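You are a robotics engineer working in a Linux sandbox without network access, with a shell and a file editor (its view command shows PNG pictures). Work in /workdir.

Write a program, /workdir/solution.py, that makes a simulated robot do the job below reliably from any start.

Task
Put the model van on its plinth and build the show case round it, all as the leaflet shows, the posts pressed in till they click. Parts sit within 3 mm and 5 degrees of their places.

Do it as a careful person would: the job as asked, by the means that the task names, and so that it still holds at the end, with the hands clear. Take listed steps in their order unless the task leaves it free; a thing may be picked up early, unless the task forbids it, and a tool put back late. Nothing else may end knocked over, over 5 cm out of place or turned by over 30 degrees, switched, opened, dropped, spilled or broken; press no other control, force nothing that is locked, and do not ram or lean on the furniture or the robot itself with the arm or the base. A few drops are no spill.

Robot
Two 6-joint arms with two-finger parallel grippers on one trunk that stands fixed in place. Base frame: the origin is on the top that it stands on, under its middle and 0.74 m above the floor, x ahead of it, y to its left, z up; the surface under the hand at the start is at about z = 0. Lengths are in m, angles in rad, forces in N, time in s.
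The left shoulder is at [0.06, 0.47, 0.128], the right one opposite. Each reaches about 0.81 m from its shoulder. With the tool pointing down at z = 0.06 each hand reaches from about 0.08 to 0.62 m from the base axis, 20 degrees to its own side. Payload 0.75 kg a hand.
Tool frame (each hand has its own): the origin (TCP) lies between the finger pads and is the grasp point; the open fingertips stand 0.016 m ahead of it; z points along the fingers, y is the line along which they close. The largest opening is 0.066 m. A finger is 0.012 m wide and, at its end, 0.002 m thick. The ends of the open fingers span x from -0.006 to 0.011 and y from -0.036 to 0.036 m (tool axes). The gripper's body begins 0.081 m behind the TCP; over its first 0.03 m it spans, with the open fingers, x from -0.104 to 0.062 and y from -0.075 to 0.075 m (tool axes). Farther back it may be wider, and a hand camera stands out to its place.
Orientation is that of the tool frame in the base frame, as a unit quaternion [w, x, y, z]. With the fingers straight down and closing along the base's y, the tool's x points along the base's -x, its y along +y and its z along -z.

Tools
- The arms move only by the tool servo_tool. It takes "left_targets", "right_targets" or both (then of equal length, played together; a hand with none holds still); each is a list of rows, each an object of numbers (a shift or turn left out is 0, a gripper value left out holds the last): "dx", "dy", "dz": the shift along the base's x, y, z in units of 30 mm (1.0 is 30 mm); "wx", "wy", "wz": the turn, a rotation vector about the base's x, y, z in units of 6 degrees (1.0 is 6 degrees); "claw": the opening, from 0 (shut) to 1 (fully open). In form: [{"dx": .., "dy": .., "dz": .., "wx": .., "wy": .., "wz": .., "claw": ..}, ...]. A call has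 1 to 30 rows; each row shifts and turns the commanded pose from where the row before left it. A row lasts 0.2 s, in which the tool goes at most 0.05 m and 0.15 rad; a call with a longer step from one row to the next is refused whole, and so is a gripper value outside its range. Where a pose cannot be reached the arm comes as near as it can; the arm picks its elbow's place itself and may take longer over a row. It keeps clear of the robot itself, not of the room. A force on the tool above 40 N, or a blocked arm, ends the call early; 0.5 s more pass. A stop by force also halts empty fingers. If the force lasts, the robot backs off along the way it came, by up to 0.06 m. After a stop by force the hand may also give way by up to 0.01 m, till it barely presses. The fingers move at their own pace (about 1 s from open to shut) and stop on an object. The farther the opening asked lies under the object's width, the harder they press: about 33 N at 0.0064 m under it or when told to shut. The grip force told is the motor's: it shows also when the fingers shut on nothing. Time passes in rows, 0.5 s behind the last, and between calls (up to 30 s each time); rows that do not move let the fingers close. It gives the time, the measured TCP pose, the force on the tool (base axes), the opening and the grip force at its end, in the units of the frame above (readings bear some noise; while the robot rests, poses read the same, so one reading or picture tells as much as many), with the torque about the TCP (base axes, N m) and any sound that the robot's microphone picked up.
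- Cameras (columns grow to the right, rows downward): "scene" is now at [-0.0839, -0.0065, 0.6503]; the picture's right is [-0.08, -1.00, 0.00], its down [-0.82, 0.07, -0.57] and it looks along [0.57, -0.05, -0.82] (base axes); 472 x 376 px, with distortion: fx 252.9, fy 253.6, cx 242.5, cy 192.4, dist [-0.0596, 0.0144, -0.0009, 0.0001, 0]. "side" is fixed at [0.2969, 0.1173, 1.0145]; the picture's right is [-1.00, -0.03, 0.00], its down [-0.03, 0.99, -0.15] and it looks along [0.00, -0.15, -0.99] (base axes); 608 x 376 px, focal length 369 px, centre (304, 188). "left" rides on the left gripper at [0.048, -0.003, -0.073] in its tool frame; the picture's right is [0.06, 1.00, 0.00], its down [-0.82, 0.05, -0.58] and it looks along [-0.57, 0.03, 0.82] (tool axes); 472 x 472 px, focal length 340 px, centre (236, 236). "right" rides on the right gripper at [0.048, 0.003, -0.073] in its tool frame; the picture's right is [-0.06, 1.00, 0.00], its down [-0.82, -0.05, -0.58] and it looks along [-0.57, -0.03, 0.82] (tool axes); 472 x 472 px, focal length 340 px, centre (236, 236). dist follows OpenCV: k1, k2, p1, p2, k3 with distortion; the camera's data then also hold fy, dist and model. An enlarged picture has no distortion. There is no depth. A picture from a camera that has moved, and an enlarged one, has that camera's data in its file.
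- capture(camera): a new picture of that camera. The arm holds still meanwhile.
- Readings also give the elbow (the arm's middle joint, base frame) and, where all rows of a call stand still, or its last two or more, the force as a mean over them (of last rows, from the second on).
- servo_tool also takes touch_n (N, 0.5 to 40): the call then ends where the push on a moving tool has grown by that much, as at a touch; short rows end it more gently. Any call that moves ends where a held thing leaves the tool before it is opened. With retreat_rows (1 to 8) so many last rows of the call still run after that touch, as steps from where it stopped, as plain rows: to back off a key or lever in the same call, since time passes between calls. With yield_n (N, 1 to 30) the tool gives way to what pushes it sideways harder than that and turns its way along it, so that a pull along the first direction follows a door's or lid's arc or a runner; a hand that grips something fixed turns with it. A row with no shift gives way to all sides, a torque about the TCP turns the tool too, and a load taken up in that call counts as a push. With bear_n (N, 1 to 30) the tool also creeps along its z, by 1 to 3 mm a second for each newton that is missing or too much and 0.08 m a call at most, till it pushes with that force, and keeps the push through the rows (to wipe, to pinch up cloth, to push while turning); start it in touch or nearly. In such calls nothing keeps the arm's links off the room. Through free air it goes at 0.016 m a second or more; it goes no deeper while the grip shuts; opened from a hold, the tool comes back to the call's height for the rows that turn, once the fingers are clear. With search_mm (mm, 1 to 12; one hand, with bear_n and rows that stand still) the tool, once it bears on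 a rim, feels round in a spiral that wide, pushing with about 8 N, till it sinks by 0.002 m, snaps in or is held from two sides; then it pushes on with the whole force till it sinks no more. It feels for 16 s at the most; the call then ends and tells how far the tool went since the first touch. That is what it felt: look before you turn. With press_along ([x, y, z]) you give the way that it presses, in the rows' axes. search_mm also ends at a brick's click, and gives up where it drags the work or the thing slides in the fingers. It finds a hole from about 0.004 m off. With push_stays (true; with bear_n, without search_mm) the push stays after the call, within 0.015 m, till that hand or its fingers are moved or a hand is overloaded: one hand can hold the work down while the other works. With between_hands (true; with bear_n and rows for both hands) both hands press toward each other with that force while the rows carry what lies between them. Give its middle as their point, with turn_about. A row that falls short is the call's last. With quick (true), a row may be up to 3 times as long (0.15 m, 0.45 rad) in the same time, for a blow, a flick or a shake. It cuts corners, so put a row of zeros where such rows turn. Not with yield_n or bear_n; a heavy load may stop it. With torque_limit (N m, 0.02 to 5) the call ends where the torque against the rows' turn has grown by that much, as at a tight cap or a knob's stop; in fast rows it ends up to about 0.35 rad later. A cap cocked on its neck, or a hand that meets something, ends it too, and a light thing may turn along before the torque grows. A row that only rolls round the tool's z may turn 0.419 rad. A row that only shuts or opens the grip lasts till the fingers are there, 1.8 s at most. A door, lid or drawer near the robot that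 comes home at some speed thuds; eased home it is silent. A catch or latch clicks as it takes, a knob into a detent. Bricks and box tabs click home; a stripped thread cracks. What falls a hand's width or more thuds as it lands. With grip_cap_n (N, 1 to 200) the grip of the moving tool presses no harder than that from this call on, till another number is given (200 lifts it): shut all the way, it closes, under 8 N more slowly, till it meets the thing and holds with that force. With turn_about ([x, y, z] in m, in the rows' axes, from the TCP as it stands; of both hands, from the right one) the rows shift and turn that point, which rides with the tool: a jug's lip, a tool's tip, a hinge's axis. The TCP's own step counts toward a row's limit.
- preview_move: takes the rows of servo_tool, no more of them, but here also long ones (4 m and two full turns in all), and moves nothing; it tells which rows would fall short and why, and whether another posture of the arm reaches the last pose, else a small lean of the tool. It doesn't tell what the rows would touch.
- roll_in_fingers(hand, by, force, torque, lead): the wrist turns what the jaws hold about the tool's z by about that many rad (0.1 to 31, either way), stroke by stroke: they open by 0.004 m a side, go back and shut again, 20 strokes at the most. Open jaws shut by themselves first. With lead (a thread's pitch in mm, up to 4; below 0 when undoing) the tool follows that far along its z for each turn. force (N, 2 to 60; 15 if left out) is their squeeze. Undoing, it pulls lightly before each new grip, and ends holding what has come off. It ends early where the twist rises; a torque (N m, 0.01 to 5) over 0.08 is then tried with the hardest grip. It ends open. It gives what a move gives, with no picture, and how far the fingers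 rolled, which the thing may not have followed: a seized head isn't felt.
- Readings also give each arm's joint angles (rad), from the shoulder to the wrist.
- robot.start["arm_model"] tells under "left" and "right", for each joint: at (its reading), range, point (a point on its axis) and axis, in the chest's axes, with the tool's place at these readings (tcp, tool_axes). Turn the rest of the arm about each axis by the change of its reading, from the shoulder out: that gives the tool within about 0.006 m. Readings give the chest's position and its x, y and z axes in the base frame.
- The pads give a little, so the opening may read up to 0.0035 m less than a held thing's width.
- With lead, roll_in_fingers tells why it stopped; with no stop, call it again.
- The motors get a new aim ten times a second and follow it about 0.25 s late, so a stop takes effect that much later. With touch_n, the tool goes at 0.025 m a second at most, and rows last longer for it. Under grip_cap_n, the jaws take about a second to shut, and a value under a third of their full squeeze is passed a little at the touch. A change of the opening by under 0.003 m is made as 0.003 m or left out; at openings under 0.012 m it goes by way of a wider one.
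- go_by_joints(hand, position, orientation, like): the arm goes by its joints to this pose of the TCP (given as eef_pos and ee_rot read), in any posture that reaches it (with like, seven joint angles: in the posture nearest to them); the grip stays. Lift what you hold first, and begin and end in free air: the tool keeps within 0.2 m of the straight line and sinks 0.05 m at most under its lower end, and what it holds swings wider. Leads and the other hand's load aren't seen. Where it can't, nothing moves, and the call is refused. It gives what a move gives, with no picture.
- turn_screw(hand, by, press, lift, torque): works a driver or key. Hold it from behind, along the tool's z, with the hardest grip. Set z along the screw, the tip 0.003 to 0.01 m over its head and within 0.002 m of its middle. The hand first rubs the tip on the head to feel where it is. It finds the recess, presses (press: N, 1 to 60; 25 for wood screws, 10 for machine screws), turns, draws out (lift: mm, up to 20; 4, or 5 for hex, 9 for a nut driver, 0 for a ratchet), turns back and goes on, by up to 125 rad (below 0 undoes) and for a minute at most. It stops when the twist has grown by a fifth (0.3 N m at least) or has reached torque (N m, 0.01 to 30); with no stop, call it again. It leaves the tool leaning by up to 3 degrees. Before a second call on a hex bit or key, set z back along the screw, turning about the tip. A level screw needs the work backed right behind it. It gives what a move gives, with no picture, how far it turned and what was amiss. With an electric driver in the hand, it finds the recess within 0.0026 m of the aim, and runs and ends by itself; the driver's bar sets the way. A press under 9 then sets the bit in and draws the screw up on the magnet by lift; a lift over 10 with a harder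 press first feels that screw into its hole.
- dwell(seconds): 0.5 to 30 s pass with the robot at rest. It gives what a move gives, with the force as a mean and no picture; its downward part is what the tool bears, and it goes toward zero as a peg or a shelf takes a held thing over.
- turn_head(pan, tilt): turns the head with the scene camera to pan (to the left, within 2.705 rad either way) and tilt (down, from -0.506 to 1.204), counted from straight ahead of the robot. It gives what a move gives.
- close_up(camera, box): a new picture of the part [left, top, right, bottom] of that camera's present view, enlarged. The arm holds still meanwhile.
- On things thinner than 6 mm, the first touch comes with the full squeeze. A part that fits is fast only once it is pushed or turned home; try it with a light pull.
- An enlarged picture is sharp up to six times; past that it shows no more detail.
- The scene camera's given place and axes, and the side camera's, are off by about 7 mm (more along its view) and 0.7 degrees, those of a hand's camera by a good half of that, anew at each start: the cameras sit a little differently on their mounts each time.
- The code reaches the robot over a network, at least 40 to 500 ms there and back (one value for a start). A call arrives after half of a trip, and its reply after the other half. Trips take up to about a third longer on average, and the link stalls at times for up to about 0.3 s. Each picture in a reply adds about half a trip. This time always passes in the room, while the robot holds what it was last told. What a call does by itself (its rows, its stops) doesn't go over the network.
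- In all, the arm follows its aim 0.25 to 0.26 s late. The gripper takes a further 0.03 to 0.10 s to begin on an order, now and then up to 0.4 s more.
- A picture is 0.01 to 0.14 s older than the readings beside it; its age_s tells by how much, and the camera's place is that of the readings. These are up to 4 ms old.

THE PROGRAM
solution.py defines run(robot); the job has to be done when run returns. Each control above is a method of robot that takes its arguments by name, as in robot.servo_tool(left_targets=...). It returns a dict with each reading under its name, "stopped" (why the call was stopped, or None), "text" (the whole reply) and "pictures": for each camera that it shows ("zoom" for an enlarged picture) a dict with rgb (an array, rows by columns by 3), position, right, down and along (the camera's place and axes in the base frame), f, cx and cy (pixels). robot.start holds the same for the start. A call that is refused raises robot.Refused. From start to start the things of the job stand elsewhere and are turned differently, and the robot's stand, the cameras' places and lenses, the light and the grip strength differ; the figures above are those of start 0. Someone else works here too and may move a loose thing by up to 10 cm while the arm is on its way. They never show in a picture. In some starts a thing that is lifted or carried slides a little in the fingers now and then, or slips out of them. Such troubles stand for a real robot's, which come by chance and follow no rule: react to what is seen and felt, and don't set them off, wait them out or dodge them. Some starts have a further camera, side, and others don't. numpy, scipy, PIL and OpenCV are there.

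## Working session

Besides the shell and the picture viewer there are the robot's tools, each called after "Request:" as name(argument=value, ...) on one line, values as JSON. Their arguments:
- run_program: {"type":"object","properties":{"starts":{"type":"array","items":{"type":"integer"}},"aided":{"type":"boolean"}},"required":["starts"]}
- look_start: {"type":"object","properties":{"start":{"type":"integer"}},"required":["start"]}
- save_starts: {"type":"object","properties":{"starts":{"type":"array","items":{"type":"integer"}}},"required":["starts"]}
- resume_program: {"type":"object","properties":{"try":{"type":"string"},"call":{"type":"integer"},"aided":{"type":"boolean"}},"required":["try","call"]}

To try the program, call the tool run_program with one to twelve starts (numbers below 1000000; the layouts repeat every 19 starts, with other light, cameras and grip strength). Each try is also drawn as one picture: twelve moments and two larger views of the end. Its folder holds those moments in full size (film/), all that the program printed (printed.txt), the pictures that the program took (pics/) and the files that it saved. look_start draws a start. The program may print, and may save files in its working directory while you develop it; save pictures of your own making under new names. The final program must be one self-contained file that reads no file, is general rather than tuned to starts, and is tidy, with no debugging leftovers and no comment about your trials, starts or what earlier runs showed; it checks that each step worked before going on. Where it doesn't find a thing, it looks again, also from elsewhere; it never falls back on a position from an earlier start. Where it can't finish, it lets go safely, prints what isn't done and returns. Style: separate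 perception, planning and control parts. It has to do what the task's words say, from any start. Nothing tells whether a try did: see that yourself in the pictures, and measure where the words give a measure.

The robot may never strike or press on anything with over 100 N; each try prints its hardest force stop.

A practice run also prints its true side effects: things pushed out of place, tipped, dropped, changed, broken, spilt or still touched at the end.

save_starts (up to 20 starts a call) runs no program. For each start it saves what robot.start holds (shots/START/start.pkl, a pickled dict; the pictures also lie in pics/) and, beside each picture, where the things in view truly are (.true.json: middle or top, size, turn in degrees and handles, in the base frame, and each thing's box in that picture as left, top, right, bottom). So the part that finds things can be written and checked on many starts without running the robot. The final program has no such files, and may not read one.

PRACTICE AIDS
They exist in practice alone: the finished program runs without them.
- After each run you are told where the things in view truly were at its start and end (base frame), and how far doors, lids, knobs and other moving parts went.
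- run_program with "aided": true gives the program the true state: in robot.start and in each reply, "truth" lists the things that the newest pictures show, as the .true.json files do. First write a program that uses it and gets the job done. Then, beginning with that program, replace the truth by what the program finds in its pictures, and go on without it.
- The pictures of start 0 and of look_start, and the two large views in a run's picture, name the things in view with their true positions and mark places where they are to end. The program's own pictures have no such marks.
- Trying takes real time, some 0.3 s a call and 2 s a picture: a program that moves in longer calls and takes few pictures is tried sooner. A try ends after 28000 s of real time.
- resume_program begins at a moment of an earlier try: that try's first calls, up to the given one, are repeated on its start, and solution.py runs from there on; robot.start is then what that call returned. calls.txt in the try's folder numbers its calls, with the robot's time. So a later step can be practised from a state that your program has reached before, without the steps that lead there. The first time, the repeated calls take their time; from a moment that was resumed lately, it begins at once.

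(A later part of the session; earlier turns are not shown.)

Request:
run_program(starts=[132,133,134,135,136,137,138,139,140,141,142,143])

```text
start 132: the program ran to its end; ended at 1167 s after 1020 calls; force stops 0; side effects: none; picture: runs/032_start132/film.png
truly, at the start (base frame, m): model van middle [0.48, -0.054, 0.032], turned -91.0 degrees; long pane middle [0.368, -0.256, 0.04], turned -90.0 degrees; short pane middle [0.28, -0.198, 0.04], turned -90.0 degrees; long pane middle [0.453, -0.256, 0.04], turned -90.0 degrees; short pane middle [0.28, -0.32, 0.04], turned -90.0 degrees; case lid middle [0.296, 0.252, 0.023], turned -105.0 degrees; corner post middle [0.428, 0.291, 0.045], turned -90.0 degrees; corner post middle [0.428, 0.241, 0.045], turned -90.0 degrees; corner post middle [0.428, 0.191, 0.045], turned -90.0 degrees; corner post middle [0.428, 0.141, 0.045], turned -90.0 degrees; model plinth middle [0.338, -0.02, 0.018], turned -90.0 degrees; case board middle [0.358, -0.02, 0.011], turned -90.0 degrees; case leaflet middle [0.633, -0.02, 0.133], turned -90.0 degrees; polishing cloth middle [0.315, 0.507, 0.019], its own corners [[0.46, 0.467, 0.001], [0.338, 0.456, 0.001], [0.221, 0.608, 0.018], [0.314, 0.469, 0.042]], 23% lying open
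truly, at the end (base frame, m): model van middle [0.337, -0.02, 0.049], turned -90.0 degrees; long pane middle [0.382, -0.018, 0.059], turned -90.0 degrees; short pane middle [0.338, -0.098, 0.059], turned -180.0 degrees; long pane middle [0.291, -0.019, 0.059], turned -90.0 degrees; short pane middle [0.337, 0.061, 0.059], turned -180.0 degrees; case lid middle [0.337, -0.018, 0.099], turned -90.0 degrees; corner post middle [0.382, -0.099, 0.054], turned -90.0 degrees; corner post middle [0.381, 0.061, 0.054], turned -90.0 degrees; corner post middle [0.291, 0.061, 0.054], turned -90.0 degrees; corner post middle [0.292, -0.099, 0.054], turned -90.0 degrees; polishing cloth middle [0.315, 0.507, 0.019], its own corners [[0.46, 0.467, 0.001], [0.338, 0.456, 0.001], [0.221, 0.608, 0.018], [0.314, 0.469, 0.042]], 23% lying open; orange t-shirt middle [0.531, -0.502, 0.044], its own corners (two of the hem, then the upper outer ends) [[0.523, -0.408, 0.003], [0.549, -0.512, 0.002], [0.402, -0.421, 0.012], [0.59, -0.433, 0.001]], the middle of its top edge [0.499, -0.612, 0.005], 12% lying open; model plinth middle [0.337, -0.019, 0.018], turned -90.0 degrees
The show case is built.

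start 133: the program ran to its end; ended at 1380 s after 1094 calls; force stops 0; side effects: none; picture: runs/032_start133/film.png
truly, at the start (base frame, m): model van middle [0.468, -0.079, 0.032], turned 128.0 degrees; long pane middle [0.368, -0.256, 0.04], turned -90.0 degrees; short pane middle [0.28, -0.198, 0.04], turned -90.0 degrees; long pane middle [0.453, -0.256, 0.04], turned -90.0 degrees; short pane middle [0.28, -0.32, 0.04], turned -90.0 degrees; case lid middle [0.217, 0.186, 0.023], turned -5.0 degrees; corner post middle [0.428, 0.291, 0.045], turned -90.0 degrees; corner post middle [0.428, 0.241, 0.045], turned -90.0 degrees; corner post middle [0.428, 0.191, 0.045], turned -90.0 degrees; corner post middle [0.428, 0.141, 0.045], turned -90.0 degrees; model plinth middle [0.338, -0.02, 0.018], turned -90.0 degrees; case board middle [0.358, -0.02, 0.011], turned -90.0 degrees; case leaflet middle [0.633, -0.02, 0.133], turned -90.0 degrees
truly, at the end (base frame, m): model van middle [0.337, -0.02, 0.049], turned -90.0 degrees; long pane middle [0.382, -0.021, 0.059], turned -90.0 degrees; short pane middle [0.337, -0.1, 0.059], turned 180.0 degrees; long pane middle [0.292, -0.02, 0.059], turned -90.0 degrees; short pane middle [0.338, 0.059, 0.059], turned -180.0 degrees; case lid middle [0.337, -0.021, 0.099], turned -90.0 degrees; corner post middle [0.382, -0.101, 0.054], turned -90.0 degrees; corner post middle [0.382, 0.059, 0.054], turned -90.0 degrees; corner post middle [0.292, 0.06, 0.054], turned -90.0 degrees; corner post middle [0.292, -0.1, 0.054], turned -90.0 degrees; polishing cloth middle [0.315, 0.507, 0.019], its own corners [[0.46, 0.467, 0.001], [0.338, 0.456, 0.001], [0.221, 0.608, 0.018], [0.314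, 0.47, 0.042]], 23% lying open; orange t-shirt middle [0.531, -0.501, 0.044], its own corners (two of the hem, then the upper outer ends) [[0.523, -0.408, 0.003], [0.549, -0.512, 0.002], [0.402, -0.421, 0.012], [0.59, -0.433, 0.001]], the middle of its top edge [0.499, -0.612, 0.005], 12% lying open; model plinth middle [0.337, -0.021, 0.018], turned -90.0 degrees
The show case is built.

start 134: the program ran to its end; ended at 1325 s after 1018 calls; force stops 0; side effects: none; picture: runs/032_start134/film.png
truly, at the start (base frame, m): model van middle [0.466, -0.001, 0.032], turned -96.0 degrees; long pane middle [0.368, -0.256, 0.04], turned -90.0 degrees; short pane middle [0.28, -0.198, 0.04], turned -90.0 degrees; long pane middle [0.453, -0.256, 0.04], turned -90.0 degrees; short pane middle [0.28, -0.32, 0.04], turned -90.0 degrees; case lid middle [0.225, 0.271, 0.023], turned 48.0 degrees; corner post middle [0.428, 0.291, 0.045], turned -90.0 degrees; corner post middle [0.428, 0.241, 0.045], turned -90.0 degrees; corner post middle [0.428, 0.191, 0.045], turned -90.0 degrees; corner post middle [0.428, 0.141, 0.045], turned -90.0 degrees; model plinth middle [0.338, -0.02, 0.018], turned -90.0 degrees; case board middle [0.358, -0.02, 0.011], turned -90.0 degrees; case leaflet middle [0.619, -0.013, 0.133], turned -89.0 degrees; polishing cloth middle [0.315, 0.507, 0.019], its own corners [[0.46, 0.467, 0.001], [0.338, 0.456, 0.001], [0.221, 0.608, 0.018], [0.314, 0.47, 0.042]], 23% lying open
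truly, at the end (base frame, m): model van middle [0.337, -0.02, 0.049], turned -90.0 degrees; long pane middle [0.382, -0.019, 0.059], turned -90.0 degrees; short pane middle [0.337, -0.099, 0.059], turned -180.0 degrees; long pane middle [0.291, -0.019, 0.059], turned -90.0 degrees; short pane middle [0.336, 0.061, 0.059], turned -179.0 degrees; case lid middle [0.337, -0.019, 0.099], turned 90.0 degrees; corner post middle [0.382, -0.099, 0.054], turned -90.0 degrees; corner post middle [0.381, 0.061, 0.054], turned -90.0 degrees; corner post middle [0.291, 0.06, 0.054], turned -89.0 degrees; corner post middle [0.292, -0.1, 0.054], turned -90.0 degrees; polishing cloth middle [0.315, 0.507, 0.019], its own corners [[0.46, 0.467, 0.001], [0.338, 0.456, 0.001], [0.221, 0.608, 0.018], [0.314, 0.47, 0.042]], 23% lying open; orange t-shirt middle [0.531, -0.501, 0.044], its own corners (two of the hem, then the upper outer ends) [[0.523, -0.408, 0.003], [0.549, -0.512, 0.002], [0.402, -0.421, 0.012], [0.59, -0.433, 0.001]], the middle of its top edge [0.499, -0.612, 0.005], 12% lying open; model plinth middle [0.337, -0.019, 0.018], turned -90.0 degrees
The show case is built.

start 135: the program ran to its end; ended at 1132 s after 1031 calls; force stops 0; side effects: none; picture: runs/032_start135/film.png
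truly, at the start (base frame, m): model van middle [0.45, -0.109, 0.032], turned -89.0 degrees; long pane middle [0.368, -0.306, 0.04], turned -90.0 degrees; short pane middle [0.28, -0.248, 0.04], turned -90.0 degrees; long pane middle [0.453, -0.306, 0.04], turned -90.0 degrees; short pane middle [0.28, -0.37, 0.04], turned -90.0 degrees; case lid middle [0.31, 0.225, 0.023], turned 59.0 degrees; corner post middle [0.428, 0.241, 0.045], turned -90.0 degrees; corner post middle [0.428, 0.191, 0.045], turned -90.0 degrees; corner post middle [0.428, 0.141, 0.045], turned -90.0 degrees; corner post middle [0.428, 0.091, 0.045], turned -90.0 degrees; model plinth middle [0.338, -0.07, 0.018], turned -90.0 degrees; case board middle [0.358, -0.07, 0.011], turned -90.0 degrees; case leaflet middle [0.634, -0.09, 0.133], turned -90.0 degrees; polishing cloth middle [0.315, 0.457, 0.019], its own corners [[0.46, 0.417, 0.001], [0.338, 0.406, 0.001], [0.221, 0.558, 0.018], [0.314, 0.419, 0.042]], 23% lying open
truly, at the end (base frame, m): model van middle [0.338, -0.069, 0.049], turned -90.0 degrees; long pane middle [0.382, -0.069, 0.059], turned -90.0 degrees; short pane middle [0.336, 0.01, 0.059], turned 0.0 degrees; long pane middle [0.292, -0.069, 0.059], turned -90.0 degrees; short pane middle [0.337, -0.149, 0.059], turned -180.0 degrees; case lid middle [0.338, -0.069, 0.099], turned 90.0 degrees; corner post middle [0.292, -0.15, 0.054], turned -90.0 degrees; corner post middle [0.292, 0.01, 0.054], turned -90.0 degrees; corner post middle [0.382, 0.011, 0.054], turned -90.0 degrees; corner post middle [0.382, -0.149, 0.054], turned -90.0 degrees; polishing cloth middle [0.315, 0.457, 0.019], its own corners [[0.46, 0.417, 0.001], [0.338, 0.406, 0.001], [0.221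, 0.558, 0.018], [0.314, 0.419, 0.042]], 23% lying open; orange t-shirt middle [0.531, -0.552, 0.044], its own corners (two of the hem, then the upper outer ends) [[0.523, -0.458, 0.003], [0.549, -0.562, 0.002], [0.402, -0.471, 0.012], [0.59, -0.483, 0.001]], the middle of its top edge [0.499, -0.662, 0.005], 12% lying open; model plinth middle [0.337, -0.07, 0.018], turned -90.0 degrees
The show case is built.

start 136: the program ran to its end; ended at 952 s after 1000 calls; force stops 0; side effects: none; picture: runs/032_start136/film.png
truly, at the start (base frame, m): model van middle [0.464, -0.083, 0.032], turned -92.0 degrees; long pane middle [0.368, -0.256, 0.04], turned -90.0 degrees; short pane middle [0.28, -0.198, 0.04], turned -90.0 degrees; long pane middle [0.453, -0.256, 0.04], turned -90.0 degrees; short pane middle [0.28, -0.32, 0.04], turned -90.0 degrees; case lid middle [0.232, 0.194, 0.023], turned -64.0 degrees; corner post middle [0.428, 0.291, 0.045], turned -90.0 degrees; corner post middle [0.428, 0.241, 0.045], turned -90.0 degrees; corner post middle [0.428, 0.191, 0.045], turned -90.0 degrees; corner post middle [0.428, 0.141, 0.045], turned -90.0 degrees; model plinth middle [0.338, -0.02, 0.018], turned -90.0 degrees; case board middle [0.358, -0.02, 0.011], turned -90.0 degrees; case leaflet middle [0.62, -0.04, 0.133], turned -91.0 degrees; polishing cloth middle [0.315, 0.507, 0.019], its own corners [[0.46, 0.467, 0.001], [0.338, 0.456, 0.001], [0.221, 0.608, 0.018], [0.314, 0.47, 0.042]], 23% lying open
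truly, at the end (base frame, m): model van middle [0.337, -0.02, 0.049], turned -90.0 degrees; long pane middle [0.382, -0.02, 0.059], turned -90.0 degrees; short pane middle [0.338, -0.099, 0.059], turned 180.0 degrees; long pane middle [0.292, -0.02, 0.059], turned -90.0 degrees; short pane middle [0.337, 0.061, 0.059], turned -180.0 degrees; case lid middle [0.337, -0.02, 0.099], turned -90.0 degrees; corner post middle [0.382, -0.099, 0.054], turned -90.0 degrees; corner post middle [0.382, 0.061, 0.054], turned -90.0 degrees; corner post middle [0.292, 0.06, 0.054], turned -90.0 degrees; corner post middle [0.292, -0.1, 0.054], turned -90.0 degrees; polishing cloth middle [0.315, 0.507, 0.019], its own corners [[0.46, 0.467, 0.001], [0.338, 0.456, 0.001], [0.221, 0.608, 0.018], [0.314, 0.47, 0.042]], 23% lying open; orange t-shirt middle [0.531, -0.501, 0.044], its own corners (two of the hem, then the upper outer ends) [[0.523, -0.408, 0.003], [0.549, -0.512, 0.002], [0.402, -0.421, 0.012], [0.59, -0.433, 0.001]], the middle of its top edge [0.499, -0.612, 0.005], 12% lying open; model plinth middle [0.337, -0.02, 0.018], turned -90.0 degrees
The show case is built.

start 137: the program ran to its end; ended at 1097 s after 1067 calls; force stops 0; side effects: none; picture: runs/032_start137/film.png
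truly, at the start (base frame, m): model van middle [0.472, 0.024, 0.032], turned -78.0 degrees; long pane middle [0.368, -0.256, 0.04], turned -90.0 degrees; short pane middle [0.28, -0.198, 0.04], turned -90.0 degrees; long pane middle [0.453, -0.256, 0.04], turned -90.0 degrees; short pane middle [0.28, -0.32, 0.04], turned -90.0 degrees; case lid middle [0.259, 0.217, 0.023], turned -107.0 degrees; corner post middle [0.428, 0.291, 0.045], turned -90.0 degrees; corner post middle [0.428, 0.241, 0.045], turned -90.0 degrees; corner post middle [0.428, 0.191, 0.045], turned -90.0 degrees; corner post middle [0.428, 0.141, 0.045], turned -90.0 degrees; model plinth middle [0.338, -0.02, 0.018], turned -90.0 degrees; case board middle [0.358, -0.02, 0.011], turned -90.0 degrees; case leaflet middle [0.63, -0.025, 0.133], turned -89.0 degrees; polishing cloth middle [0.315, 0.507, 0.019], its own corners [[0.46, 0.467, 0.001], [0.338, 0.456, 0.001], [0.221, 0.608, 0.018], [0.314, 0.47, 0.042]], 23% lying open
truly, at the end (base frame, m): model van middle [0.337, -0.02, 0.049], turned -90.0 degrees; long pane middle [0.383, -0.019, 0.059], turned -90.0 degrees; short pane middle [0.338, -0.099, 0.059], turned -180.0 degrees; long pane middle [0.292, -0.019, 0.059], turned -90.0 degrees; short pane middle [0.338, 0.061, 0.059], turned -180.0 degrees; case lid middle [0.338, -0.02, 0.099], turned -90.0 degrees; corner post middle [0.383, -0.1, 0.054], turned -90.0 degrees; corner post middle [0.383, 0.06, 0.054], turned -90.0 degrees; corner post middle [0.293, 0.06, 0.054], turned -89.0 degrees; corner post middle [0.293, -0.1, 0.054], turned -90.0 degrees; polishing cloth middle [0.315, 0.507, 0.019], its own corners [[0.46, 0.467, 0.001], [0.338, 0.456, 0.001], [0.221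, 0.608, 0.018], [0.314, 0.47, 0.042]], 23% lying open; orange t-shirt middle [0.531, -0.501, 0.044], its own corners (two of the hem, then the upper outer ends) [[0.523, -0.408, 0.003], [0.549, -0.512, 0.002], [0.402, -0.421, 0.012], [0.59, -0.433, 0.001]], the middle of its top edge [0.499, -0.612, 0.005], 12% lying open; model plinth middle [0.338, -0.02, 0.018], turned -90.0 degrees
The show case is built.

start 138: the program ran to its end; ended at 1481 s after 1380 calls; force stops 0; side effects: none; picture: runs/032_start138/film.png
truly, at the start (base frame, m): model van middle [0.518, 0.289, 0.027], turned 167.0 degrees; long pane middle [0.368, -0.256, 0.04], turned -90.0 degrees; short pane middle [0.28, -0.198, 0.04], turned -90.0 degrees; long pane middle [0.453, -0.256, 0.04], turned -90.0 degrees; short pane middle [0.28, -0.32, 0.04], turned -90.0 degrees; case lid middle [0.215, 0.194, 0.023], turned 33.0 degrees; corner post middle [0.428, 0.291, 0.045], turned -90.0 degrees; corner post middle [0.428, 0.241, 0.045], turned -90.0 degrees; corner post middle [0.428, 0.191, 0.045], turned -90.0 degrees; corner post middle [0.428, 0.141, 0.045], turned -90.0 degrees; model plinth middle [0.338, -0.02, 0.018], turned -90.0 degrees; case board middle [0.358, -0.02, 0.011], turned -90.0 degrees; polishing cloth middle [0.315, 0.507, 0.019], its own corners [[0.46, 0.467, 0.001], [0.338, 0.456, 0.001], [0.221, 0.608, 0.018], [0.314, 0.47, 0.042]], 23% lying open; case leaflet middle [0.619, -0.01, 0.133], turned -89.0 degrees
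truly, at the end (base frame, m): model van middle [0.338, -0.018, 0.049], turned -91.0 degrees; long pane middle [0.382, -0.018, 0.059], turned -91.0 degrees; short pane middle [0.336, -0.097, 0.059], turned 179.0 degrees; long pane middle [0.292, -0.016, 0.059], turned -91.0 degrees; short pane middle [0.338, 0.063, 0.059], turned 179.0 degrees; case lid middle [0.338, -0.018, 0.099], turned 89.0 degrees; corner post middle [0.381, -0.099, 0.054], turned -91.0 degrees; corner post middle [0.384, 0.061, 0.054], turned -91.0 degrees; corner post middle [0.294, 0.063, 0.054], turned -90.0 degrees; corner post middle [0.291, -0.097, 0.054], turned -91.0 degrees; polishing cloth middle [0.315, 0.507, 0.019], its own corners [[0.46, 0.467, 0.001], [0.338, 0.456, 0.001], [0.221, 0.608, 0.018], [0.314, 0.47, 0.042]], 23% lying open; orange t-shirt middle [0.531, -0.501, 0.044], its own corners (two of the hem, then the upper outer ends) [[0.523, -0.408, 0.003], [0.549, -0.512, 0.002], [0.402, -0.421, 0.012], [0.59, -0.433, 0.001]], the middle of its top edge [0.499, -0.612, 0.005], 12% lying open; model plinth middle [0.337, -0.018, 0.018], turned -91.0 degrees
left pane: it won't go in; looking again
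left pane: it won't go in; looking again
The show case is built.

start 139: the program ran to its end; ended at 1066 s after 1011 calls; force stops 0; side effects: none; picture: runs/032_start139/film.png
truly, at the start (base frame, m): model van middle [0.46, -0.07, 0.032], turned -87.0 degrees; long pane middle [0.368, -0.306, 0.04], turned -90.0 degrees; short pane middle [0.28, -0.248, 0.04], turned -90.0 degrees; long pane middle [0.453, -0.306, 0.04], turned -90.0 degrees; short pane middle [0.28, -0.37, 0.04], turned -90.0 degrees; case lid middle [0.248, 0.199, 0.023], turned 140.0 degrees; corner post middle [0.428, 0.241, 0.045], turned -90.0 degrees; corner post middle [0.428, 0.191, 0.045], turned -90.0 degrees; corner post middle [0.428, 0.141, 0.045], turned -90.0 degrees; corner post middle [0.428, 0.091, 0.045], turned -90.0 degrees; model plinth middle [0.338, -0.07, 0.018], turned -90.0 degrees; case board middle [0.358, -0.07, 0.011], turned -90.0 degrees; case leaflet middle [0.626, -0.068, 0.133], turned -90.0 degrees; orange t-shirt middle [0.531, -0.552, 0.044], its own corners (two of the hem, then the upper outer ends) [[0.523, -0.458, 0.003], [0.549, -0.562, 0.002], [0.402, -0.471, 0.012], [0.59, -0.483, 0.001]], the middle of its top edge [0.499, -0.662, 0.005], 12% lying open; polishing cloth middle [0.315, 0.457, 0.019], its own corners [[0.46, 0.417, 0.001], [0.338, 0.406, 0.001], [0.221, 0.558, 0.018], [0.314, 0.419, 0.042]], 23% lying open
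truly, at the end (base frame, m): model van middle [0.338, -0.07, 0.049], turned -90.0 degrees; long pane middle [0.381, -0.07, 0.059], turned -90.0 degrees; short pane middle [0.337, 0.01, 0.059], turned 0.0 degrees; long pane middle [0.291, -0.069, 0.059], turned -90.0 degrees; short pane middle [0.337, -0.149, 0.059], turned 180.0 degrees; case lid middle [0.337, -0.07, 0.099], turned 90.0 degrees; corner post middle [0.291, -0.15, 0.054], turned -90.0 degrees; corner post middle [0.292, 0.01, 0.054], turned -90.0 degrees; corner post middle [0.382, 0.01, 0.054], turned -90.0 degrees; corner post middle [0.381, -0.15, 0.054], turned -90.0 degrees; polishing cloth middle [0.315, 0.457, 0.019], its own corners [[0.46, 0.417, 0.001], [0.338, 0.406, 0.001], [0.221, 0.558, 0.018], [0.314, 0.419, 0.042]], 23% lying open; orange t-shirt middle [0.531, -0.552, 0.044], its own corners (two of the hem, then the upper outer ends) [[0.523, -0.458, 0.003], [0.549, -0.562, 0.002], [0.402, -0.471, 0.012], [0.59, -0.483, 0.001]], the middle of its top edge [0.499, -0.662, 0.005], 12% lying open; model plinth middle [0.337, -0.07, 0.018], turned -90.0 degrees
The show case is built.

start 140: the program ran to its end; ended at 957 s after 1025 calls; force stops 0; side effects: none; picture: runs/032_start140/film.png
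truly, at the start (base frame, m): model van middle [0.46, -0.07, 0.032], turned -87.0 degrees; long pane middle [0.368, -0.306, 0.04], turned -90.0 degrees; short pane middle [0.28, -0.248, 0.04], turned -90.0 degrees; long pane middle [0.453, -0.306, 0.04], turned -90.0 degrees; short pane middle [0.28, -0.37, 0.04], turned -90.0 degrees; case lid middle [0.263, 0.254, 0.023], turned -63.0 degrees; corner post middle [0.428, 0.241, 0.045], turned -90.0 degrees; corner post middle [0.428, 0.191, 0.045], turned -90.0 degrees; corner post middle [0.428, 0.141, 0.045], turned -90.0 degrees; corner post middle [0.428, 0.091, 0.045], turned -90.0 degrees; model plinth middle [0.338, -0.07, 0.018], turned -90.0 degrees; case board middle [0.358, -0.07, 0.011], turned -90.0 degrees; case leaflet middle [0.623, -0.067, 0.133], turned -90.0 degrees; orange t-shirt middle [0.531, -0.552, 0.044], its own corners (two of the hem, then the upper outer ends) [[0.523, -0.458, 0.003], [0.549, -0.562, 0.002], [0.402, -0.471, 0.012], [0.59, -0.483, 0.001]], the middle of its top edge [0.499, -0.662, 0.005], 12% lying open; polishing cloth middle [0.315, 0.457, 0.019], its own corners [[0.46, 0.417, 0.001], [0.338, 0.406, 0.001], [0.221, 0.558, 0.018], [0.314, 0.419, 0.042]], 23% lying open
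truly, at the end (base frame, m): model van middle [0.337, -0.07, 0.049], turned -90.0 degrees; long pane middle [0.382, -0.07, 0.059], turned -90.0 degrees; short pane middle [0.337, 0.011, 0.059], turned 0.0 degrees; long pane middle [0.292, -0.07, 0.059], turned -90.0 degrees; short pane middle [0.338, -0.149, 0.059], turned -180.0 degrees; case lid middle [0.337, -0.07, 0.099], turned -90.0 degrees; corner post middle [0.293, -0.15, 0.054], turned -89.0 degrees; corner post middle [0.293, 0.01, 0.054], turned -90.0 degrees; corner post middle [0.383, 0.01, 0.054], turned -90.0 degrees; corner post middle [0.383, -0.15, 0.054], turned -91.0 degrees; polishing cloth middle [0.315, 0.457, 0.019], its own corners [[0.46, 0.417, 0.001], [0.338, 0.406, 0.001], [0.221, 0.558, 0.018], [0.314, 0.419, 0.042]], 23% lying open; orange t-shirt middle [0.531, -0.552, 0.044], its own corners (two of the hem, then the upper outer ends) [[0.523, -0.458, 0.003], [0.549, -0.562, 0.002], [0.402, -0.471, 0.012], [0.59, -0.483, 0.001]], the middle of its top edge [0.499, -0.662, 0.005], 12% lying open
The show case is built.

start 141: the program ran to its end; ended at 1070 s after 1051 calls; force stops 0; side effects: none; picture: runs/032_start141/film.png
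truly, at the start (base frame, m): model van middle [0.448, -0.06, 0.032], turned 96.0 degrees; long pane middle [0.368, -0.256, 0.04], turned -90.0 degrees; short pane middle [0.28, -0.198, 0.04], turned -90.0 degrees; long pane middle [0.453, -0.256, 0.04], turned -90.0 degrees; short pane middle [0.28, -0.32, 0.04], turned -90.0 degrees; case lid middle [0.235, 0.227, 0.023], turned -153.0 degrees; corner post middle [0.428, 0.291, 0.045], turned -90.0 degrees; corner post middle [0.428, 0.241, 0.045], turned -90.0 degrees; corner post middle [0.428, 0.191, 0.045], turned -90.0 degrees; corner post middle [0.428, 0.141, 0.045], turned -90.0 degrees; model plinth middle [0.338, -0.02, 0.018], turned -90.0 degrees; case board middle [0.358, -0.02, 0.011], turned -90.0 degrees; case leaflet middle [0.63, -0.101, 0.133], turned -92.0 degrees; polishing cloth middle [0.315, 0.507, 0.019], its own corners [[0.46, 0.467, 0.001], [0.338, 0.456, 0.001], [0.221, 0.608, 0.018], [0.314, 0.469, 0.042]], 23% lying open
truly, at the end (base frame, m): model van middle [0.336, -0.021, 0.049], turned -90.0 degrees; long pane middle [0.382, -0.02, 0.059], turned -90.0 degrees; short pane middle [0.336, -0.1, 0.059], turned -180.0 degrees; long pane middle [0.291, -0.02, 0.059], turned -90.0 degrees; short pane middle [0.337, 0.06, 0.059], turned -180.0 degrees; case lid middle [0.336, -0.02, 0.099], turned -90.0 degrees; corner post middle [0.382, -0.1, 0.054], turned -90.0 degrees; corner post middle [0.291, 0.06, 0.054], turned -90.0 degrees; corner post middle [0.381, 0.06, 0.054], turned -90.0 degrees; corner post middle [0.292, -0.1, 0.054], turned -90.0 degrees; polishing cloth middle [0.315, 0.507, 0.019], its own corners [[0.46, 0.467, 0.001], [0.338, 0.456, 0.001], [0.221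, 0.608, 0.018], [0.314, 0.469, 0.042]], 23% lying open; orange t-shirt middle [0.531, -0.502, 0.044], its own corners (two of the hem, then the upper outer ends) [[0.523, -0.408, 0.003], [0.549, -0.512, 0.002], [0.402, -0.421, 0.012], [0.59, -0.433, 0.001]], the middle of its top edge [0.499, -0.612, 0.005], 12% lying open; model plinth middle [0.336, -0.02, 0.018], turned -90.0 degrees
The show case is built.

start 142: the program ran to its end; ended at 1154 s after 1143 calls; force stops 0; side effects: none; picture: runs/032_start142/film.png
truly, at the start (base frame, m): model van middle [0.453, -0.019, 0.032], turned 73.0 degrees; long pane middle [0.368, -0.206, 0.04], turned -90.0 degrees; short pane middle [0.28, -0.148, 0.04], turned -90.0 degrees; long pane middle [0.453, -0.206, 0.04], turned -90.0 degrees; short pane middle [0.28, -0.27, 0.04], turned -90.0 degrees; case lid middle [0.268, 0.227, 0.023], turned 5.0 degrees; corner post middle [0.428, 0.341, 0.045], turned -90.0 degrees; corner post middle [0.428, 0.291, 0.045], turned -90.0 degrees; corner post middle [0.428, 0.241, 0.045], turned -90.0 degrees; corner post middle [0.428, 0.191, 0.045], turned -90.0 degrees; model plinth middle [0.338, 0.03, 0.018], turned -90.0 degrees; case board middle [0.358, 0.03, 0.011], turned -90.0 degrees; case leaflet middle [0.633, 0.03, 0.133], turned -90.0 degrees
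truly, at the end (base frame, m): model van middle [0.338, 0.031, 0.049], turned -90.0 degrees; long pane middle [0.292, 0.03, 0.059], turned -90.0 degrees; short pane middle [0.337, 0.109, 0.059], turned 0.0 degrees; long pane middle [0.383, 0.03, 0.059], turned -90.0 degrees; short pane middle [0.338, -0.05, 0.059], turned -180.0 degrees; case lid middle [0.338, 0.031, 0.099], turned 90.0 degrees; corner post middle [0.383, 0.11, 0.054], turned -90.0 degrees; corner post middle [0.293, 0.11, 0.054], turned -90.0 degrees; corner post middle [0.293, -0.05, 0.054], turned -90.0 degrees; corner post middle [0.383, -0.05, 0.054], turned -90.0 degrees; polishing cloth middle [0.315, 0.557, 0.019], its own corners [[0.46, 0.517, 0.001], [0.338, 0.506, 0.001], [0.221, 0.658, 0.018], [0.314, 0.519, 0.042]], 23% lying open; orange t-shirt middle [0.531, -0.452, 0.044], its own corners (two of the hem, then the upper outer ends) [[0.523, -0.358, 0.003], [0.549, -0.462, 0.002], [0.402, -0.371, 0.012], [0.59, -0.383, 0.001]], the middle of its top edge [0.499, -0.562, 0.005], 12% lying open
The show case is built.

start 143: the program ran to its end; ended at 985 s after 982 calls; force stops 0; side effects: none; picture: runs/032_start143/film.png
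truly, at the start (base frame, m): model van middle [0.442, -0.074, 0.032], turned -82.0 degrees; long pane middle [0.368, -0.256, 0.04], turned -90.0 degrees; short pane middle [0.28, -0.198, 0.04], turned -90.0 degrees; long pane middle [0.453, -0.256, 0.04], turned -90.0 degrees; short pane middle [0.28, -0.32, 0.04], turned -90.0 degrees; case lid middle [0.229, 0.248, 0.023], turned 45.0 degrees; corner post middle [0.428, 0.291, 0.045], turned -90.0 degrees; corner post middle [0.428, 0.241, 0.045], turned -90.0 degrees; corner post middle [0.428, 0.191, 0.045], turned -90.0 degrees; corner post middle [0.428, 0.141, 0.045], turned -90.0 degrees; model plinth middle [0.338, -0.02, 0.018], turned -90.0 degrees; case board middle [0.358, -0.02, 0.011], turned -90.0 degrees; case leaflet middle [0.631, -0.054, 0.133], turned -90.0 degrees; polishing cloth middle [0.315, 0.507, 0.019], its own corners [[0.46, 0.467, 0.001], [0.338, 0.456, 0.001], [0.221, 0.608, 0.018], [0.314, 0.469, 0.042]], 23% lying open
truly, at the end (base frame, m): model van middle [0.339, -0.02, 0.049], turned -90.0 degrees; long pane middle [0.382, -0.02, 0.059], turned -90.0 degrees; short pane middle [0.338, -0.099, 0.059], turned -180.0 degrees; long pane middle [0.293, -0.019, 0.059], turned -90.0 degrees; short pane middle [0.338, 0.061, 0.059], turned 180.0 degrees; case lid middle [0.337, -0.019, 0.099], turned 90.0 degrees; corner post middle [0.382, -0.1, 0.054], turned -90.0 degrees; corner post middle [0.383, 0.06, 0.054], turned -90.0 degrees; corner post middle [0.293, 0.06, 0.054], turned -90.0 degrees; corner post middle [0.292, -0.1, 0.054], turned -90.0 degrees; polishing cloth middle [0.315, 0.507, 0.019], its own corners [[0.46, 0.467, 0.001], [0.338, 0.456, 0.001], [0.221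, 0.608, 0.018], [0.314, 0.469, 0.042]], 23% lying open; orange t-shirt middle [0.531, -0.502, 0.044], its own corners (two of the hem, then the upper outer ends) [[0.523, -0.408, 0.003], [0.549, -0.512, 0.002], [0.402, -0.421, 0.012], [0.59, -0.433, 0.001]], the middle of its top edge [0.499, -0.612, 0.005], 12% lying open; model plinth middle [0.338, -0.02, 0.018], turned -90.0 degrees
The show case is built.
```

```bash
cd /workdir && awk '/PICK short pane/{n++} n==1' runs/032_start138/o.txt | cut -c1-200 | sed -n 1,95p
```

```text
PICK short pane right cost 3.7 from [-59 -300 9] toolz [0.62 0 -0.79]
 c732 r n19 cmd[-101.5 -318.4 1.6 27.2 -0.2 -4] did[-102.8 -318.5 16.7 28.1 -0.5 -0.5] F[10 -1 0] op15.8 
#65 look t=767 True [r.99/393 *1.00/29] r[-1 -0.1 -0.2 -0.1 0.1 0] part[-0.1 0.3 0.4 0 0.1 0.1]
 c735 r n6 cmd[-0.2 31.5 -41.6 -2.1 1.1 0.4] did[-1 30 -36.8 -1.9 -0.4 0.5] F[2 -1 6] op15.8 
 c736 r n1 cmd[1 1.9 0 0.1 1.1 0.1] did[-2.2 0.6 -5.1 -0.1 1.7 -0.1] F[-8 0 -2] op15.8 
 c737 r n1 cmd[3 1.3 0 0.2 -0.5 0.2] did[2.4 1.8 0.3 0 0.1 0.2] F[-10 -2 -1] op15.8 
#66 look t=773 True [r.99/311 *1.00/42] r[0.3 0.4 -0.3 0 -0.1 0] part[-0.3 0 0 0 0.3 0.1]
 c740 r n1 cmd[0.1 -1 -8.1 0.1 -0.2 0] did[3.2 1.4 -3.7 0.4 -1 0.5] F[2 0 6] op15.8 
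 c741 r n1 cmd[-2.5 -2 -8.1 -0.2 0.6 -0.4] did[-2.1 -2.2 -7.7 0 0.4 -0.2] F[1 0 6] op15.8 
 c742 r n1 cmd[-0.9 -0.2 -7.6 -0.2 0.3 -0.2] did[-0.3 -0.6 -7.2 -0.3 0.1 -0.7] F[2 -1 5] op15.8 
 c743 r n1 cmd[-0.6 0.3 -5.2 0.1 0.2 0.3] did[-0.8 0.1 -6.7 0.3 0.5 0.5] F[1 1 4] op15.8 
 c744 r n1 cmd[0 0.3 -3 -0.2 -0.2 0] did[0.6 -0.1 -2.3 -0.2 -0.2 -0.5] F[4 0 4] op15.8 
 c745 r n1 cmd[-0.5 0.4 -2.2 0 0 0.3] did[-1 0.8 -2.6 -0.2 0.2 0.7] F[1 -1 6] op15.8 
 c746 r n1 cmd[0.3 -0.4 -2 0.1 -0.2 -0.2] did[-0.1 0.8 -1.3 0.4 -0.4 0.2] F[3 0 6] op15.8 
 c747 r n1 cmd[0.4 -0.9 -2 -0.2 0.1 -0.4] did[0 -1 -2.1 -0.3 0.1 -0.5] F[3 0 4] op15.8 
 c748 r n1 cmd[0.4 -0.2 -2 0.1 0 0] did[0.5 0.3 -1.2 0.2 -0.1 -0.1] F[2 2 6] op15.8 
 c749 r n2 cmd[0 0 0 0 0 0] did[0.5 0 -0.2 0.2 0.1 -0.1] F[-1 0 5] op1.8 
 c750 r n1 cmd[-0.1 0.1 4.1 0 0 0] did[-1 -0.8 -0.2 -0.1 0.4 0] F[2 2 -6] op1.8 
 c751 r n1 cmd[0.7 0.6 4 0.1 -0.3 0] did[-0.1 0 1.6 -0.2 0.4 -0.1] F[2 1 -9] op2.0 
 c752 r n1 cmd[0.9 0.6 4 0.2 -0.6 0.1] did[0.2 0 3.5 0.2 -0.4 -0.1] F[4 2 -7] op1.8 
 c753 r n1 cmd[0.7 0.6 4 0 -0.3 0.2] did[-0.3 0.1 3.2 0 -0.4 0] F[4 0 -10] op1.8 
 c754 r n1 cmd[0.9 0.6 4 0.1 0 0.1] did[0.3 1 4.2 -0.1 0.2 0] F[0 1 -9] op1.8 
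 c755 r n2 cmd[0.7 0 15.9 0.3 -0.2 0.3] did[0.1 0.2 15 -0.1 0 0.4] F[1 1 -9] op2.2 
 c756 r n29 cmd[72.4 356.6 62.6 -24.3 -20 -81.6] did[79.3 361.1 69 -2.2 -2.9 -89.8] F[-8 -24 -6] op1.8 off[3.9 -3.1 77.7 -2.8 -0.2 0.1]
#67 look t=796 True [B1.00/108 P.98/58 r1.00/315 l.92/734 *.97/307(6:6)] r[-0.4 -1.1 0.7 -0.1 -0.3 0] bd[-0.6 -0.2 -0.1] pl[-0.2 -0.2 0.2] part[-4.6 -0.6 17.2 0.2 -19.1 -0.3] off[18.2 -5.3 67.2 -3.2 -
 c762 r n8 cmd[-3.5 -8.2 6.3 3.6 19.4 0] did[-3.1 -10.6 4.3 3.4 19.4 -1.2] F[-4 -8 -1] op1.8 off[-5.2 -12.1 75.8 0.1 -0.1 -0.5]
 c763 r n1 cmd[0.2 0.8 0 -0.1 0.1 0.6] did[0 0.3 0.7 0.1 0 0] F[-2 -5 2] op1.8 off[-5.3 -11.7 76.5 0.2 -0.1 -0.5]
 c764 r n1 cmd[0.2 0.5 0 -0.2 0.1 0.6] did[-0.1 0.1 0 -0.1 0 0.6] F[-2 -5 1] op1.8 off[-5.3 -12 76.5 0.1 -0.1 0.1]
 c765 r n1 cmd[0.3 0.4 0 -0.1 0.1 0] did[0.1 0 0 0 0 0] F[-2 -4 3] op1.8 off[-5.2 -12 76.5 0.1 -0.1 0.1]
 c766 r n1 cmd[0.2 0.4 0 -0.1 0.1 0] did[0 0.1 -0.1 0 0 0] F[-2 -4 1] op1.8 off[-5.2 -11.9 76.4 0.1 -0.1 0.1]
 c767 r n1 cmd[0.9 1.8 -6.7 -0.1 0.1 0] did[1.1 1.9 -20.4 -1.2 0.7 0.3] F[-2 -4 -4] op1.8 off[-4.8 -11.2 56.3 -1.1 0.6 0.3]
#68 look t=810 True [B1.00/128 P.97/135 r.98/537 l.94/617 *.91/293(2:6)] r[-0.4 -0.6 -0.1 0.1 0 -0.1] bd[-0.6 -0.2 -0.1] pl[-0.1 0 0.2] part[0.2 -0.1 -0.3 0 -0.1 -0.2] off[-5.6 -11.3 62.1 -0.7 0.2 0.3
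 c773 r n1 cmd[2.1 3.2 -5.4 0.6 -0.2 -0.3] did[1.9 2.6 -6.3 0.3 -0.1 0.3] F[-5 -9 -5] op1.8 off[-3.6 -8.6 55.7 -0.4 0.1 0.6]
 c774 r n1 cmd[1.2 2.4 -3.5 0.3 -0.1 -0.4] did[0.6 1.2 3.5 0.4 -0.2 0.1] F[-5 -10 0] op2.0 off[-2.8 -7 59.1 0 -0.2 0.7]
 c775 r n1 cmd[0.3 0.7 -4.2 0 0.1 -0.5] did[0.2 0.5 -6.4 -0.2 0.2 -0.1] F[-6 -16 -2] op2.0 off[-2.8 -6.6 52.8 -0.2 0.1 0.6]
 c776 r n1 cmd[0.8 1.7 -3.2 0.1 -0.1 -0.4] did[0.7 1 0.4 0.3 -0.2 -0.5] F[-5 -12 2] op2.0 off[-1.8 -5.1 53.1 0.1 -0.2 0.2]
 c777 r n1 cmd[0.1 0.7 -3.2 -0.1 0.1 -0.1] did[0.2 0.8 0.1 0.1 -0.1 0] F[-1 -1 6] op2.0 off[-1.5 -4.2 53.2 0.2 -0.2 0.2]
 c778 r n1 cmd[-0.2 -0.1 -3.4 -0.2 0.2 -0.2] did[0.4 0.1 -11.7 -0.7 0.4 -0.5] F[-6 -13 -1] op2.0 off[-1.5 -4.6 41.6 -0.5 0.2 -0.2]
#69 look t=822 True [B1.00/125 P.97/94(2:2) r.95/486 l.98/686 *.92/258(1:3)] r[0.1 -0.1 -0.2 0 0 0] bd[-0.6 -0.2 -0.1] pl[-0.2 2 -1.1] part[-0.2 -0.7 0.1 0.1 0.1 -1.1] off[-2.7 -7.4 43.4 -0.7 0.3 1.7]
 c784 r n1 cmd[-0.5 -1.1 3.6 0 0 0] did[-0.1 -0.7 0 -0.1 0.1 -0.2] F[-2 -5 -2] op2.0 off[-2.9 -8.1 43.5 -0.8 0.4 1.5]
 c785 r n1 cmd[-0.5 -0.8 3.5 0.1 -0.1 0.2] did[0 -0.1 0.3 0 0 -0.1] F[0 -2 -2] op1.8 off[-3 -8.1 43.7 -0.8 0.4 1.3]
 c786 r n1 cmd[-0.5 -0.6 3.5 0 -0.1 0.3] did[0 -0.1 0.2 0 0 0] F[1 0 -3] op1.8 off[-2.9 -8.2 43.9 -0.8 0.4 1.3]
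 c787 r n1 cmd[-0.5 -0.5 3.5 0 -0.1 0.3] did[-0.2 -0.4 0.2 -0.1 0 0] F[1 2 -5] op1.8 off[-3.1 -8.7 44.2 -0.9 0.4 1.3]
 c788 r n1 cmd[-0.3 -0.2 3.5 0.1 -0.1 0.3] did[0 0 0.4 0 0 0.2] F[2 2 -6] op1.8 off[-3.1 -8.9 44.5 -0.9 0.4 1.5]
 c789 r n1 cmd[-0.4 -0.3 3.5 0.2 -0.1 0.1] did[-0.7 -0.6 0.7 -0.1 0.1 0] F[2 2 -8] op1.8 off[-4 -9.5 45.3 -1 0.5 1.5]
 c790 r n1 cmd[0 -0.2 3.3 0.3 -0.2 0.1] did[0.2 0.2 3.4 0.3 -0.1 0.3] F[1 4 -8] op1.8 off[-3.7 -9.2 48.7 -0.7 0.4 1.8]
 c791 r n1 cmd[-0.3 -0.9 3.1 0 -0.1 -0.1] did[-0.3 -0.4 3 0.1 -0.1 0] F[2 2 -8] op1.8 off[-3.9 -9.5 51.6 -0.6 0.3 1.8]
 c792 r n1 cmd[-0.5 -1.4 2.8 -0.1 0 -0.1] did[-0.8 -1.5 3.6 -0.1 0 -0.1] F[1 2 -8] op1.8 off[-4.7 -11 55.2 -0.7 0.3 1.7]
 c793 r n3 cmd[-3 -7.1 20.3 0 0 0.1] did[-3.3 -6.9 21.3 0.1 -0.1 -0.1] F[3 3 -7] op1.8 off[-7.9 -17.8 76.5 -0.6 0.2 1.6]
 c794 r n1 cmd[0.4 -0.2 0 -0.1 0.1 0.1] did[-0.4 -0.5 0.3 -0.3 0 0.4] F[2 3 -7] op1.8 off[-8.3 -18.8 76.8 -0.9 0.2 2]
 !! servo_tool t=836 None ['right hand out of reach, approached as far as the arm can: row 1 (row 1: the arm is stretched; short by 0.003 m and 0.0 rad)']
 c795 r n1 cmd[0.7 0.2 0 0.2 0.1 -0.3] did[0.1 0.1 0.6 0.1 0 0] F[2 3 -7] op1.8 off[-8.2 -18.6 77.3 -0.8 0.2 2]
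 c796 r n1 cmd[0.7 0.2 0 0.1 0.1 -0.3] did[0.5 -0.4 0.8 0.1 -0.1 -0.3] F[2 2 -5] op1.8 off[-7.6 -18.8 78 -0.7 0.1 1.7]
 c797 r n1 cmd[0.3 0.7 0 0 0.2 0] did[-0.3 0.1 0.3 0.1 0.1 0.2] F[1 3 -6] op1.8 off[-8 -18.7 78.4 -0.6 0.2 1.9]
#70 look t=839 True [B1.00/132 P.97/153 r.99/513 l.92/710 *.87/385(4:6)] r[-0.2 -0.1 -0.2 0 0 -0.1] bd[-0.6 -0.2 -0.1] pl[-0.3 1.9 -1.1] part[0.3 0.7 -0.2 0 0.1 1.1] off[-8.7 -18.2 78.9 -0.3 0.3 0.8]
 c803 r n1 cmd[1.7 2.3 -5.5 0.2 -0.3 -0.8] did[1.2 1.2 2.2 0.8 -0.3 -0.7] F[0 1 -2] op1.8 off[-7.2 -15.9 81 0.6 -0.1 0.1]
 c804 r n1 cmd[0.4 1 0 -0.6 0.1 -0.1] did[0.1 -0.1 0.1 0 0 -0.1] F[0 1 -1] op1.8 off[-7.1 -16 81.1 0.6 -0.1 0]
 c805 r n1 cmd[0.3 1 0 -0.6 0.1 0] did[0 0.1 0.2 0 -0.1 -0.1] F[0 1 -1] op1.8 off[-7 -15.8 81.2 0.6 -0.2 -0.2]
 c806 r n1 cmd[0.3 1 0 -0.6 0.2 0.1] did[0 -0.4 -10.8 -1.2 0.3 0.2] F[9 18 -1] op1.8 off[-7.3 -17.5 70.5 -0.6 0.1 0]
 c807 r n1 cmd[0.6 1.8 3 0.6 -0.2 0.1] did[-0.2 0.4 21.7 2.3 -0.8 -0.1] F[-1 -3 2] op1.8 off[-6.7 -14.8 92 1.7 -0.7 -0.1]
 c808 r n2 cmd[-0.2 -0.5 -14 -1.4 0.6 0] did[0.6 0.2 -23.3 -2.3 0.9 0.1] F[5 11 3] op1.8 off[-7.1 -16.9 69 -0.6 0.2 0]
 c809 r n1 cmd[1.5 3.9 -5.7 0.5 -0.2 0] did[1.1 2.8 2.4 0.9 -0.5 -0.1] F[-4 -9 -1] op1.8 off[-5.5 -13.1 71.2 0.4 -0.2 -0.1]
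 c810 r n1 cmd[0.3 1.1 -6 -0.3 0.2 0.1] did[1.4 1.9 -14.2 -0.7 0.2 0.2] F[5 11 2] op1.8 off[-4.3 -12.1 57.1 -0.4 0 0.1]
#71 look t=853 True [B1.00/129 P.98/124 r.95/530 l.93/753 *.90/284(2:6)] r[-0.1 0.2 0 0 0 0.1] bd[-0.6 -0.2 -0.1] pl[-0.3 1.9 -1.1] part[-0.3 0 0.3 0 0 0] off[-4.2 -12.3 54.9 -0.6 0.1 0.2]
 c816 r n1 cmd[0.8 3.6 -4.1 0.4 -0.1 -0.1] did[0.3 2 6.6 1.1 -0.3 -0.3] F[-2 -6 -1] op1.8 off[-3.6 -9.1 61.4 0.5 -0.2 -0.1]
 c817 r n1 cmd[-0.2 0.4 -6 -0.4 0.2 0] did[0.9 1.1 -20.5 -1.4 0.4 0.2] F[8 17 -0] op1.8 off[-3.1 -9.4 41.1 -0.9 0.2 0.1]
#72 look t=861 True [B1.00/124 P.95/97 r.94/475 l.96/677 *.95/260] r[-0.1 -0.2 0.4 0 0 0] bd[-0.6 -0.2 -0.1] pl[-0.4 1.9 -1.1] part[0 0.1 0.1 -0.1 0 0] off[-3.2 -9.6 40 -1 0.3 0]
 c823 r n1 cmd[0.1 -0.1 4 0 0 0.1] did[-0.9 -0.7 13.3 0.8 -0.4 -0.2] F[-4 -8 -3] op1.8 off[-3.7 -9.4 53.1 -0.1 0 -0.1]
 c824 r n3 cmd[-3.9 -9.8 22.4 -0.8 0.3 0.4] did[-5 -8.3 12.5 -1.4 0.9 0.7] F[7 17 0] op1.8 off[-9.6 -19.4 66 -1.5 0.9 0.6]
 c825 r n1 cmd[1.1 -1.7 9.7 0.5 -0.6 -0.4] did[-0.5 -2.1 11.5 0.6 -0.3 -0.4] F[0 1 -4] op1.8 off[-9.7 -20.8 77.4 -0.9 0.5 0.2]
 c826 r n1 cmd[1.4 0.1 0 -0.1 -0.2 -0.2] did[0 -0.1 0.2 0 0 0] F[0 1 -4] op1.8 off[-9.7 -20.9 77.7 -0.9 0.5 0.2]
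 c827 r n1 cmd[1.3 0.1 0 -0.1 -0.2 -0.2] did[1.1 -0.3 0.9 0 -0.4 -0.2] F[1 2 -3] op1.8 off[-8.3 -21.1 78.4 -0.9 0.2 0]
 c828 r n1 cmd[0.4 0.7 0 -0.1 0.1 0] did[0.1 -0.1 0.3 0 0 0] F[1 2 -4] op1.8 off[-8.2 -21.2 78.7 -0.9 0.2 0]
#73 look t=872 True [B1.00/130 P.97/147 r.99/517 l.92/716 *.93/383(2:3)] r[0 0.2 0 0 0 0.1] bd[-0.6 -0.2 -0.1] pl[-0.3 1.9 -1.1] part[0.2 -0.1 -0.2 0.1 0 -0.1] off[-8.5 -21.3 79 -0.9 0.2 0]
 c834 r n1 cmd[1.5 4.9 -5.6 0.9 -0.1 -0.1] did[1.5 4.3 1.8 1.3 -0.5 0.4] F[0 -1 1] op1.8 off[-6.5 -15.9 80.6 0.4 -0.4 0.4]
 c835 r n1 cmd[0.2 0.9 0 -0.4 0.4 -0.4] did[-0.1 0.1 0 0 0 -0.1] F[0 0 0] op1.8 off[-6.6 -15.8 80.6 0.4 -0.3 0.4]
 c836 r n1 cmd[0.1 0.5 0 -0.4 0.4 -0.4] did[0 0.4 0 0.3 0.1 -0.2] F[0 -1 -1] op1.8 off[-6.7 -15 80.7 0.7 -0.3 0.1]
 c837 r n1 cmd[0.3 0.4 0 -0.7 0.3 -0.1] did[-0.8 -1.9 -0.5 -0.6 0.3 -0.2] F[-1 -1 1] op1.8 off[-7.8 -17.4 80.3 0.1 0 0]
 !! servo_tool t=880 None ['right hand out of reach, approached as far as the arm can: row 1 (row 1: the arm is stretched; short by 0.004 m and 0.0 rad)']
 c838 r n1 cmd[1 2.1 0 -0.1 0 0] did[0 -0.1 0.2 0 0 0] F[0 -1 -0] op1.8 off[-7.8 -17.5 80.5 0.1 0 0]
 c839 r n2 cmd[1.2 2.7 -9.7 -0.1 0 -0.1] did[1 2 -5.7 0 0 -0.2] F[0 -2 3] op1.8 off[-6.8 -15.4 74.8 0.1 0 -0.2]
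 c840 r n1 cmd[0.9 2.2 -7.2 -0.1 0 0.1] did[1.3 2.4 -6.2 0 -0.1 0.1] F[-1 -4 2] op1.8 off[-5.4 -13.1 68.6 0.1 -0.1 0]
 c841 r n1 cmd[0.4 1.5 -5.7 -0.1 0.1 0] did[1 2.2 -17.5 -0.9 0.3 0] F[5 13 1] op1.8 off[-4.6 -11.8 51.2 -0.8 0.2 -0.1]
#74 look t=884 True [B1.00/129 P.97/110 r.93/501 l.95/719 *.93/279(1:3)] r[0.1 -0.1 -0.1 0 0 -0.1] bd[-0.6 -0.1 -0.1] pl[-0.3 1.9 -1.1] part[0.1 0.1 0 -0.1 0 0] off[-4.5 -11.8 50.3 -0.8 0.2 -0.1]
#75 look t=890 True [B1.00/129 P.97/112 r.93/502 l.94/720 *.95/280] r[0 -0.1 0 0 0 -0.1] bd[-0.6 -0.1 -0.1] pl[-0.3 1.9 -1.1] part[0 0 0 0 0 0] off[-4.7 -11.9 50.6 -0.8 0.2 -0.1]
 c852 r n1 cmd[-0.2 -0.5 3.8 0 0 0.1] did[-0.8 -1.3 6.9 0.4 0 -0.1] F[-3 -7 -3] op1.8 off[-5.5 -12.9 57.5 -0.4 0.2 -0.1]
 c853 r n1 cmd[-0.2 -1 3.2 -0.3 0 0.2] did[-0.9 -1.3 5.1 -0.1 -0.1 0.6] F[-6 -14 -3] op1.8 off[-6.2 -14.5 62.6 -0.5 0.1 0.4]
 c854 r n2 cmd[-1.9 -5.3 14.1 -0.3 0.1 -0.3] did[-1.3 -4.9 5.9 -0.8 0.3 -0.3] F[5 9 -2] op1.8 off[-7.8 -20.1 68.6 -1.3 0.4 0.1]
 !! servo_tool t=897 None ['right hand out of reach, approached as far as the arm can: row 1 (row 1: the arm is stretched; short by 0.009 m and 0.017 rad)']
 c855 r n1 cmd[-0.6 -0.5 8.1 0.5 -0.2 -0.1] did[0.1 -0.3 0.2 0 0 0] F[5 8 -2] op1.8 off[-7.7 -20.4 68.8 -1.3 0.4 0.1]
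 c856 r n1 cmd[-0.7 -0.2 7.9 0.5 -0.2 -0.1] did[-1.3 -1.3 4.7 0.1 0.1 -0.3] F[1 3 -4] op1.8 off[-9.1 -21.5 73.6 -1.2 0.5 -0.2]
 c857 r n1 cmd[0.5 1 0 0.5 -0.3 0.1] did[0.8 0.6 1.8 0.4 -0.2 -0.1] F[0 -1 -5] op1.8 off[-8.1 -20.6 75.3 -0.9 0.3 -0.3]
 c858 r n1 cmd[-0.3 0.4 0 0.1 -0.1 0.2] did[1.1 1.3 -3 0.1 -0.3 0.6] F[8 18 -0] op1.8 off[-6.8 -19.4 72.1 -0.7 0 0.3]
TROUBLE in put it won't go in
TROUBLE in install it won't go in
```

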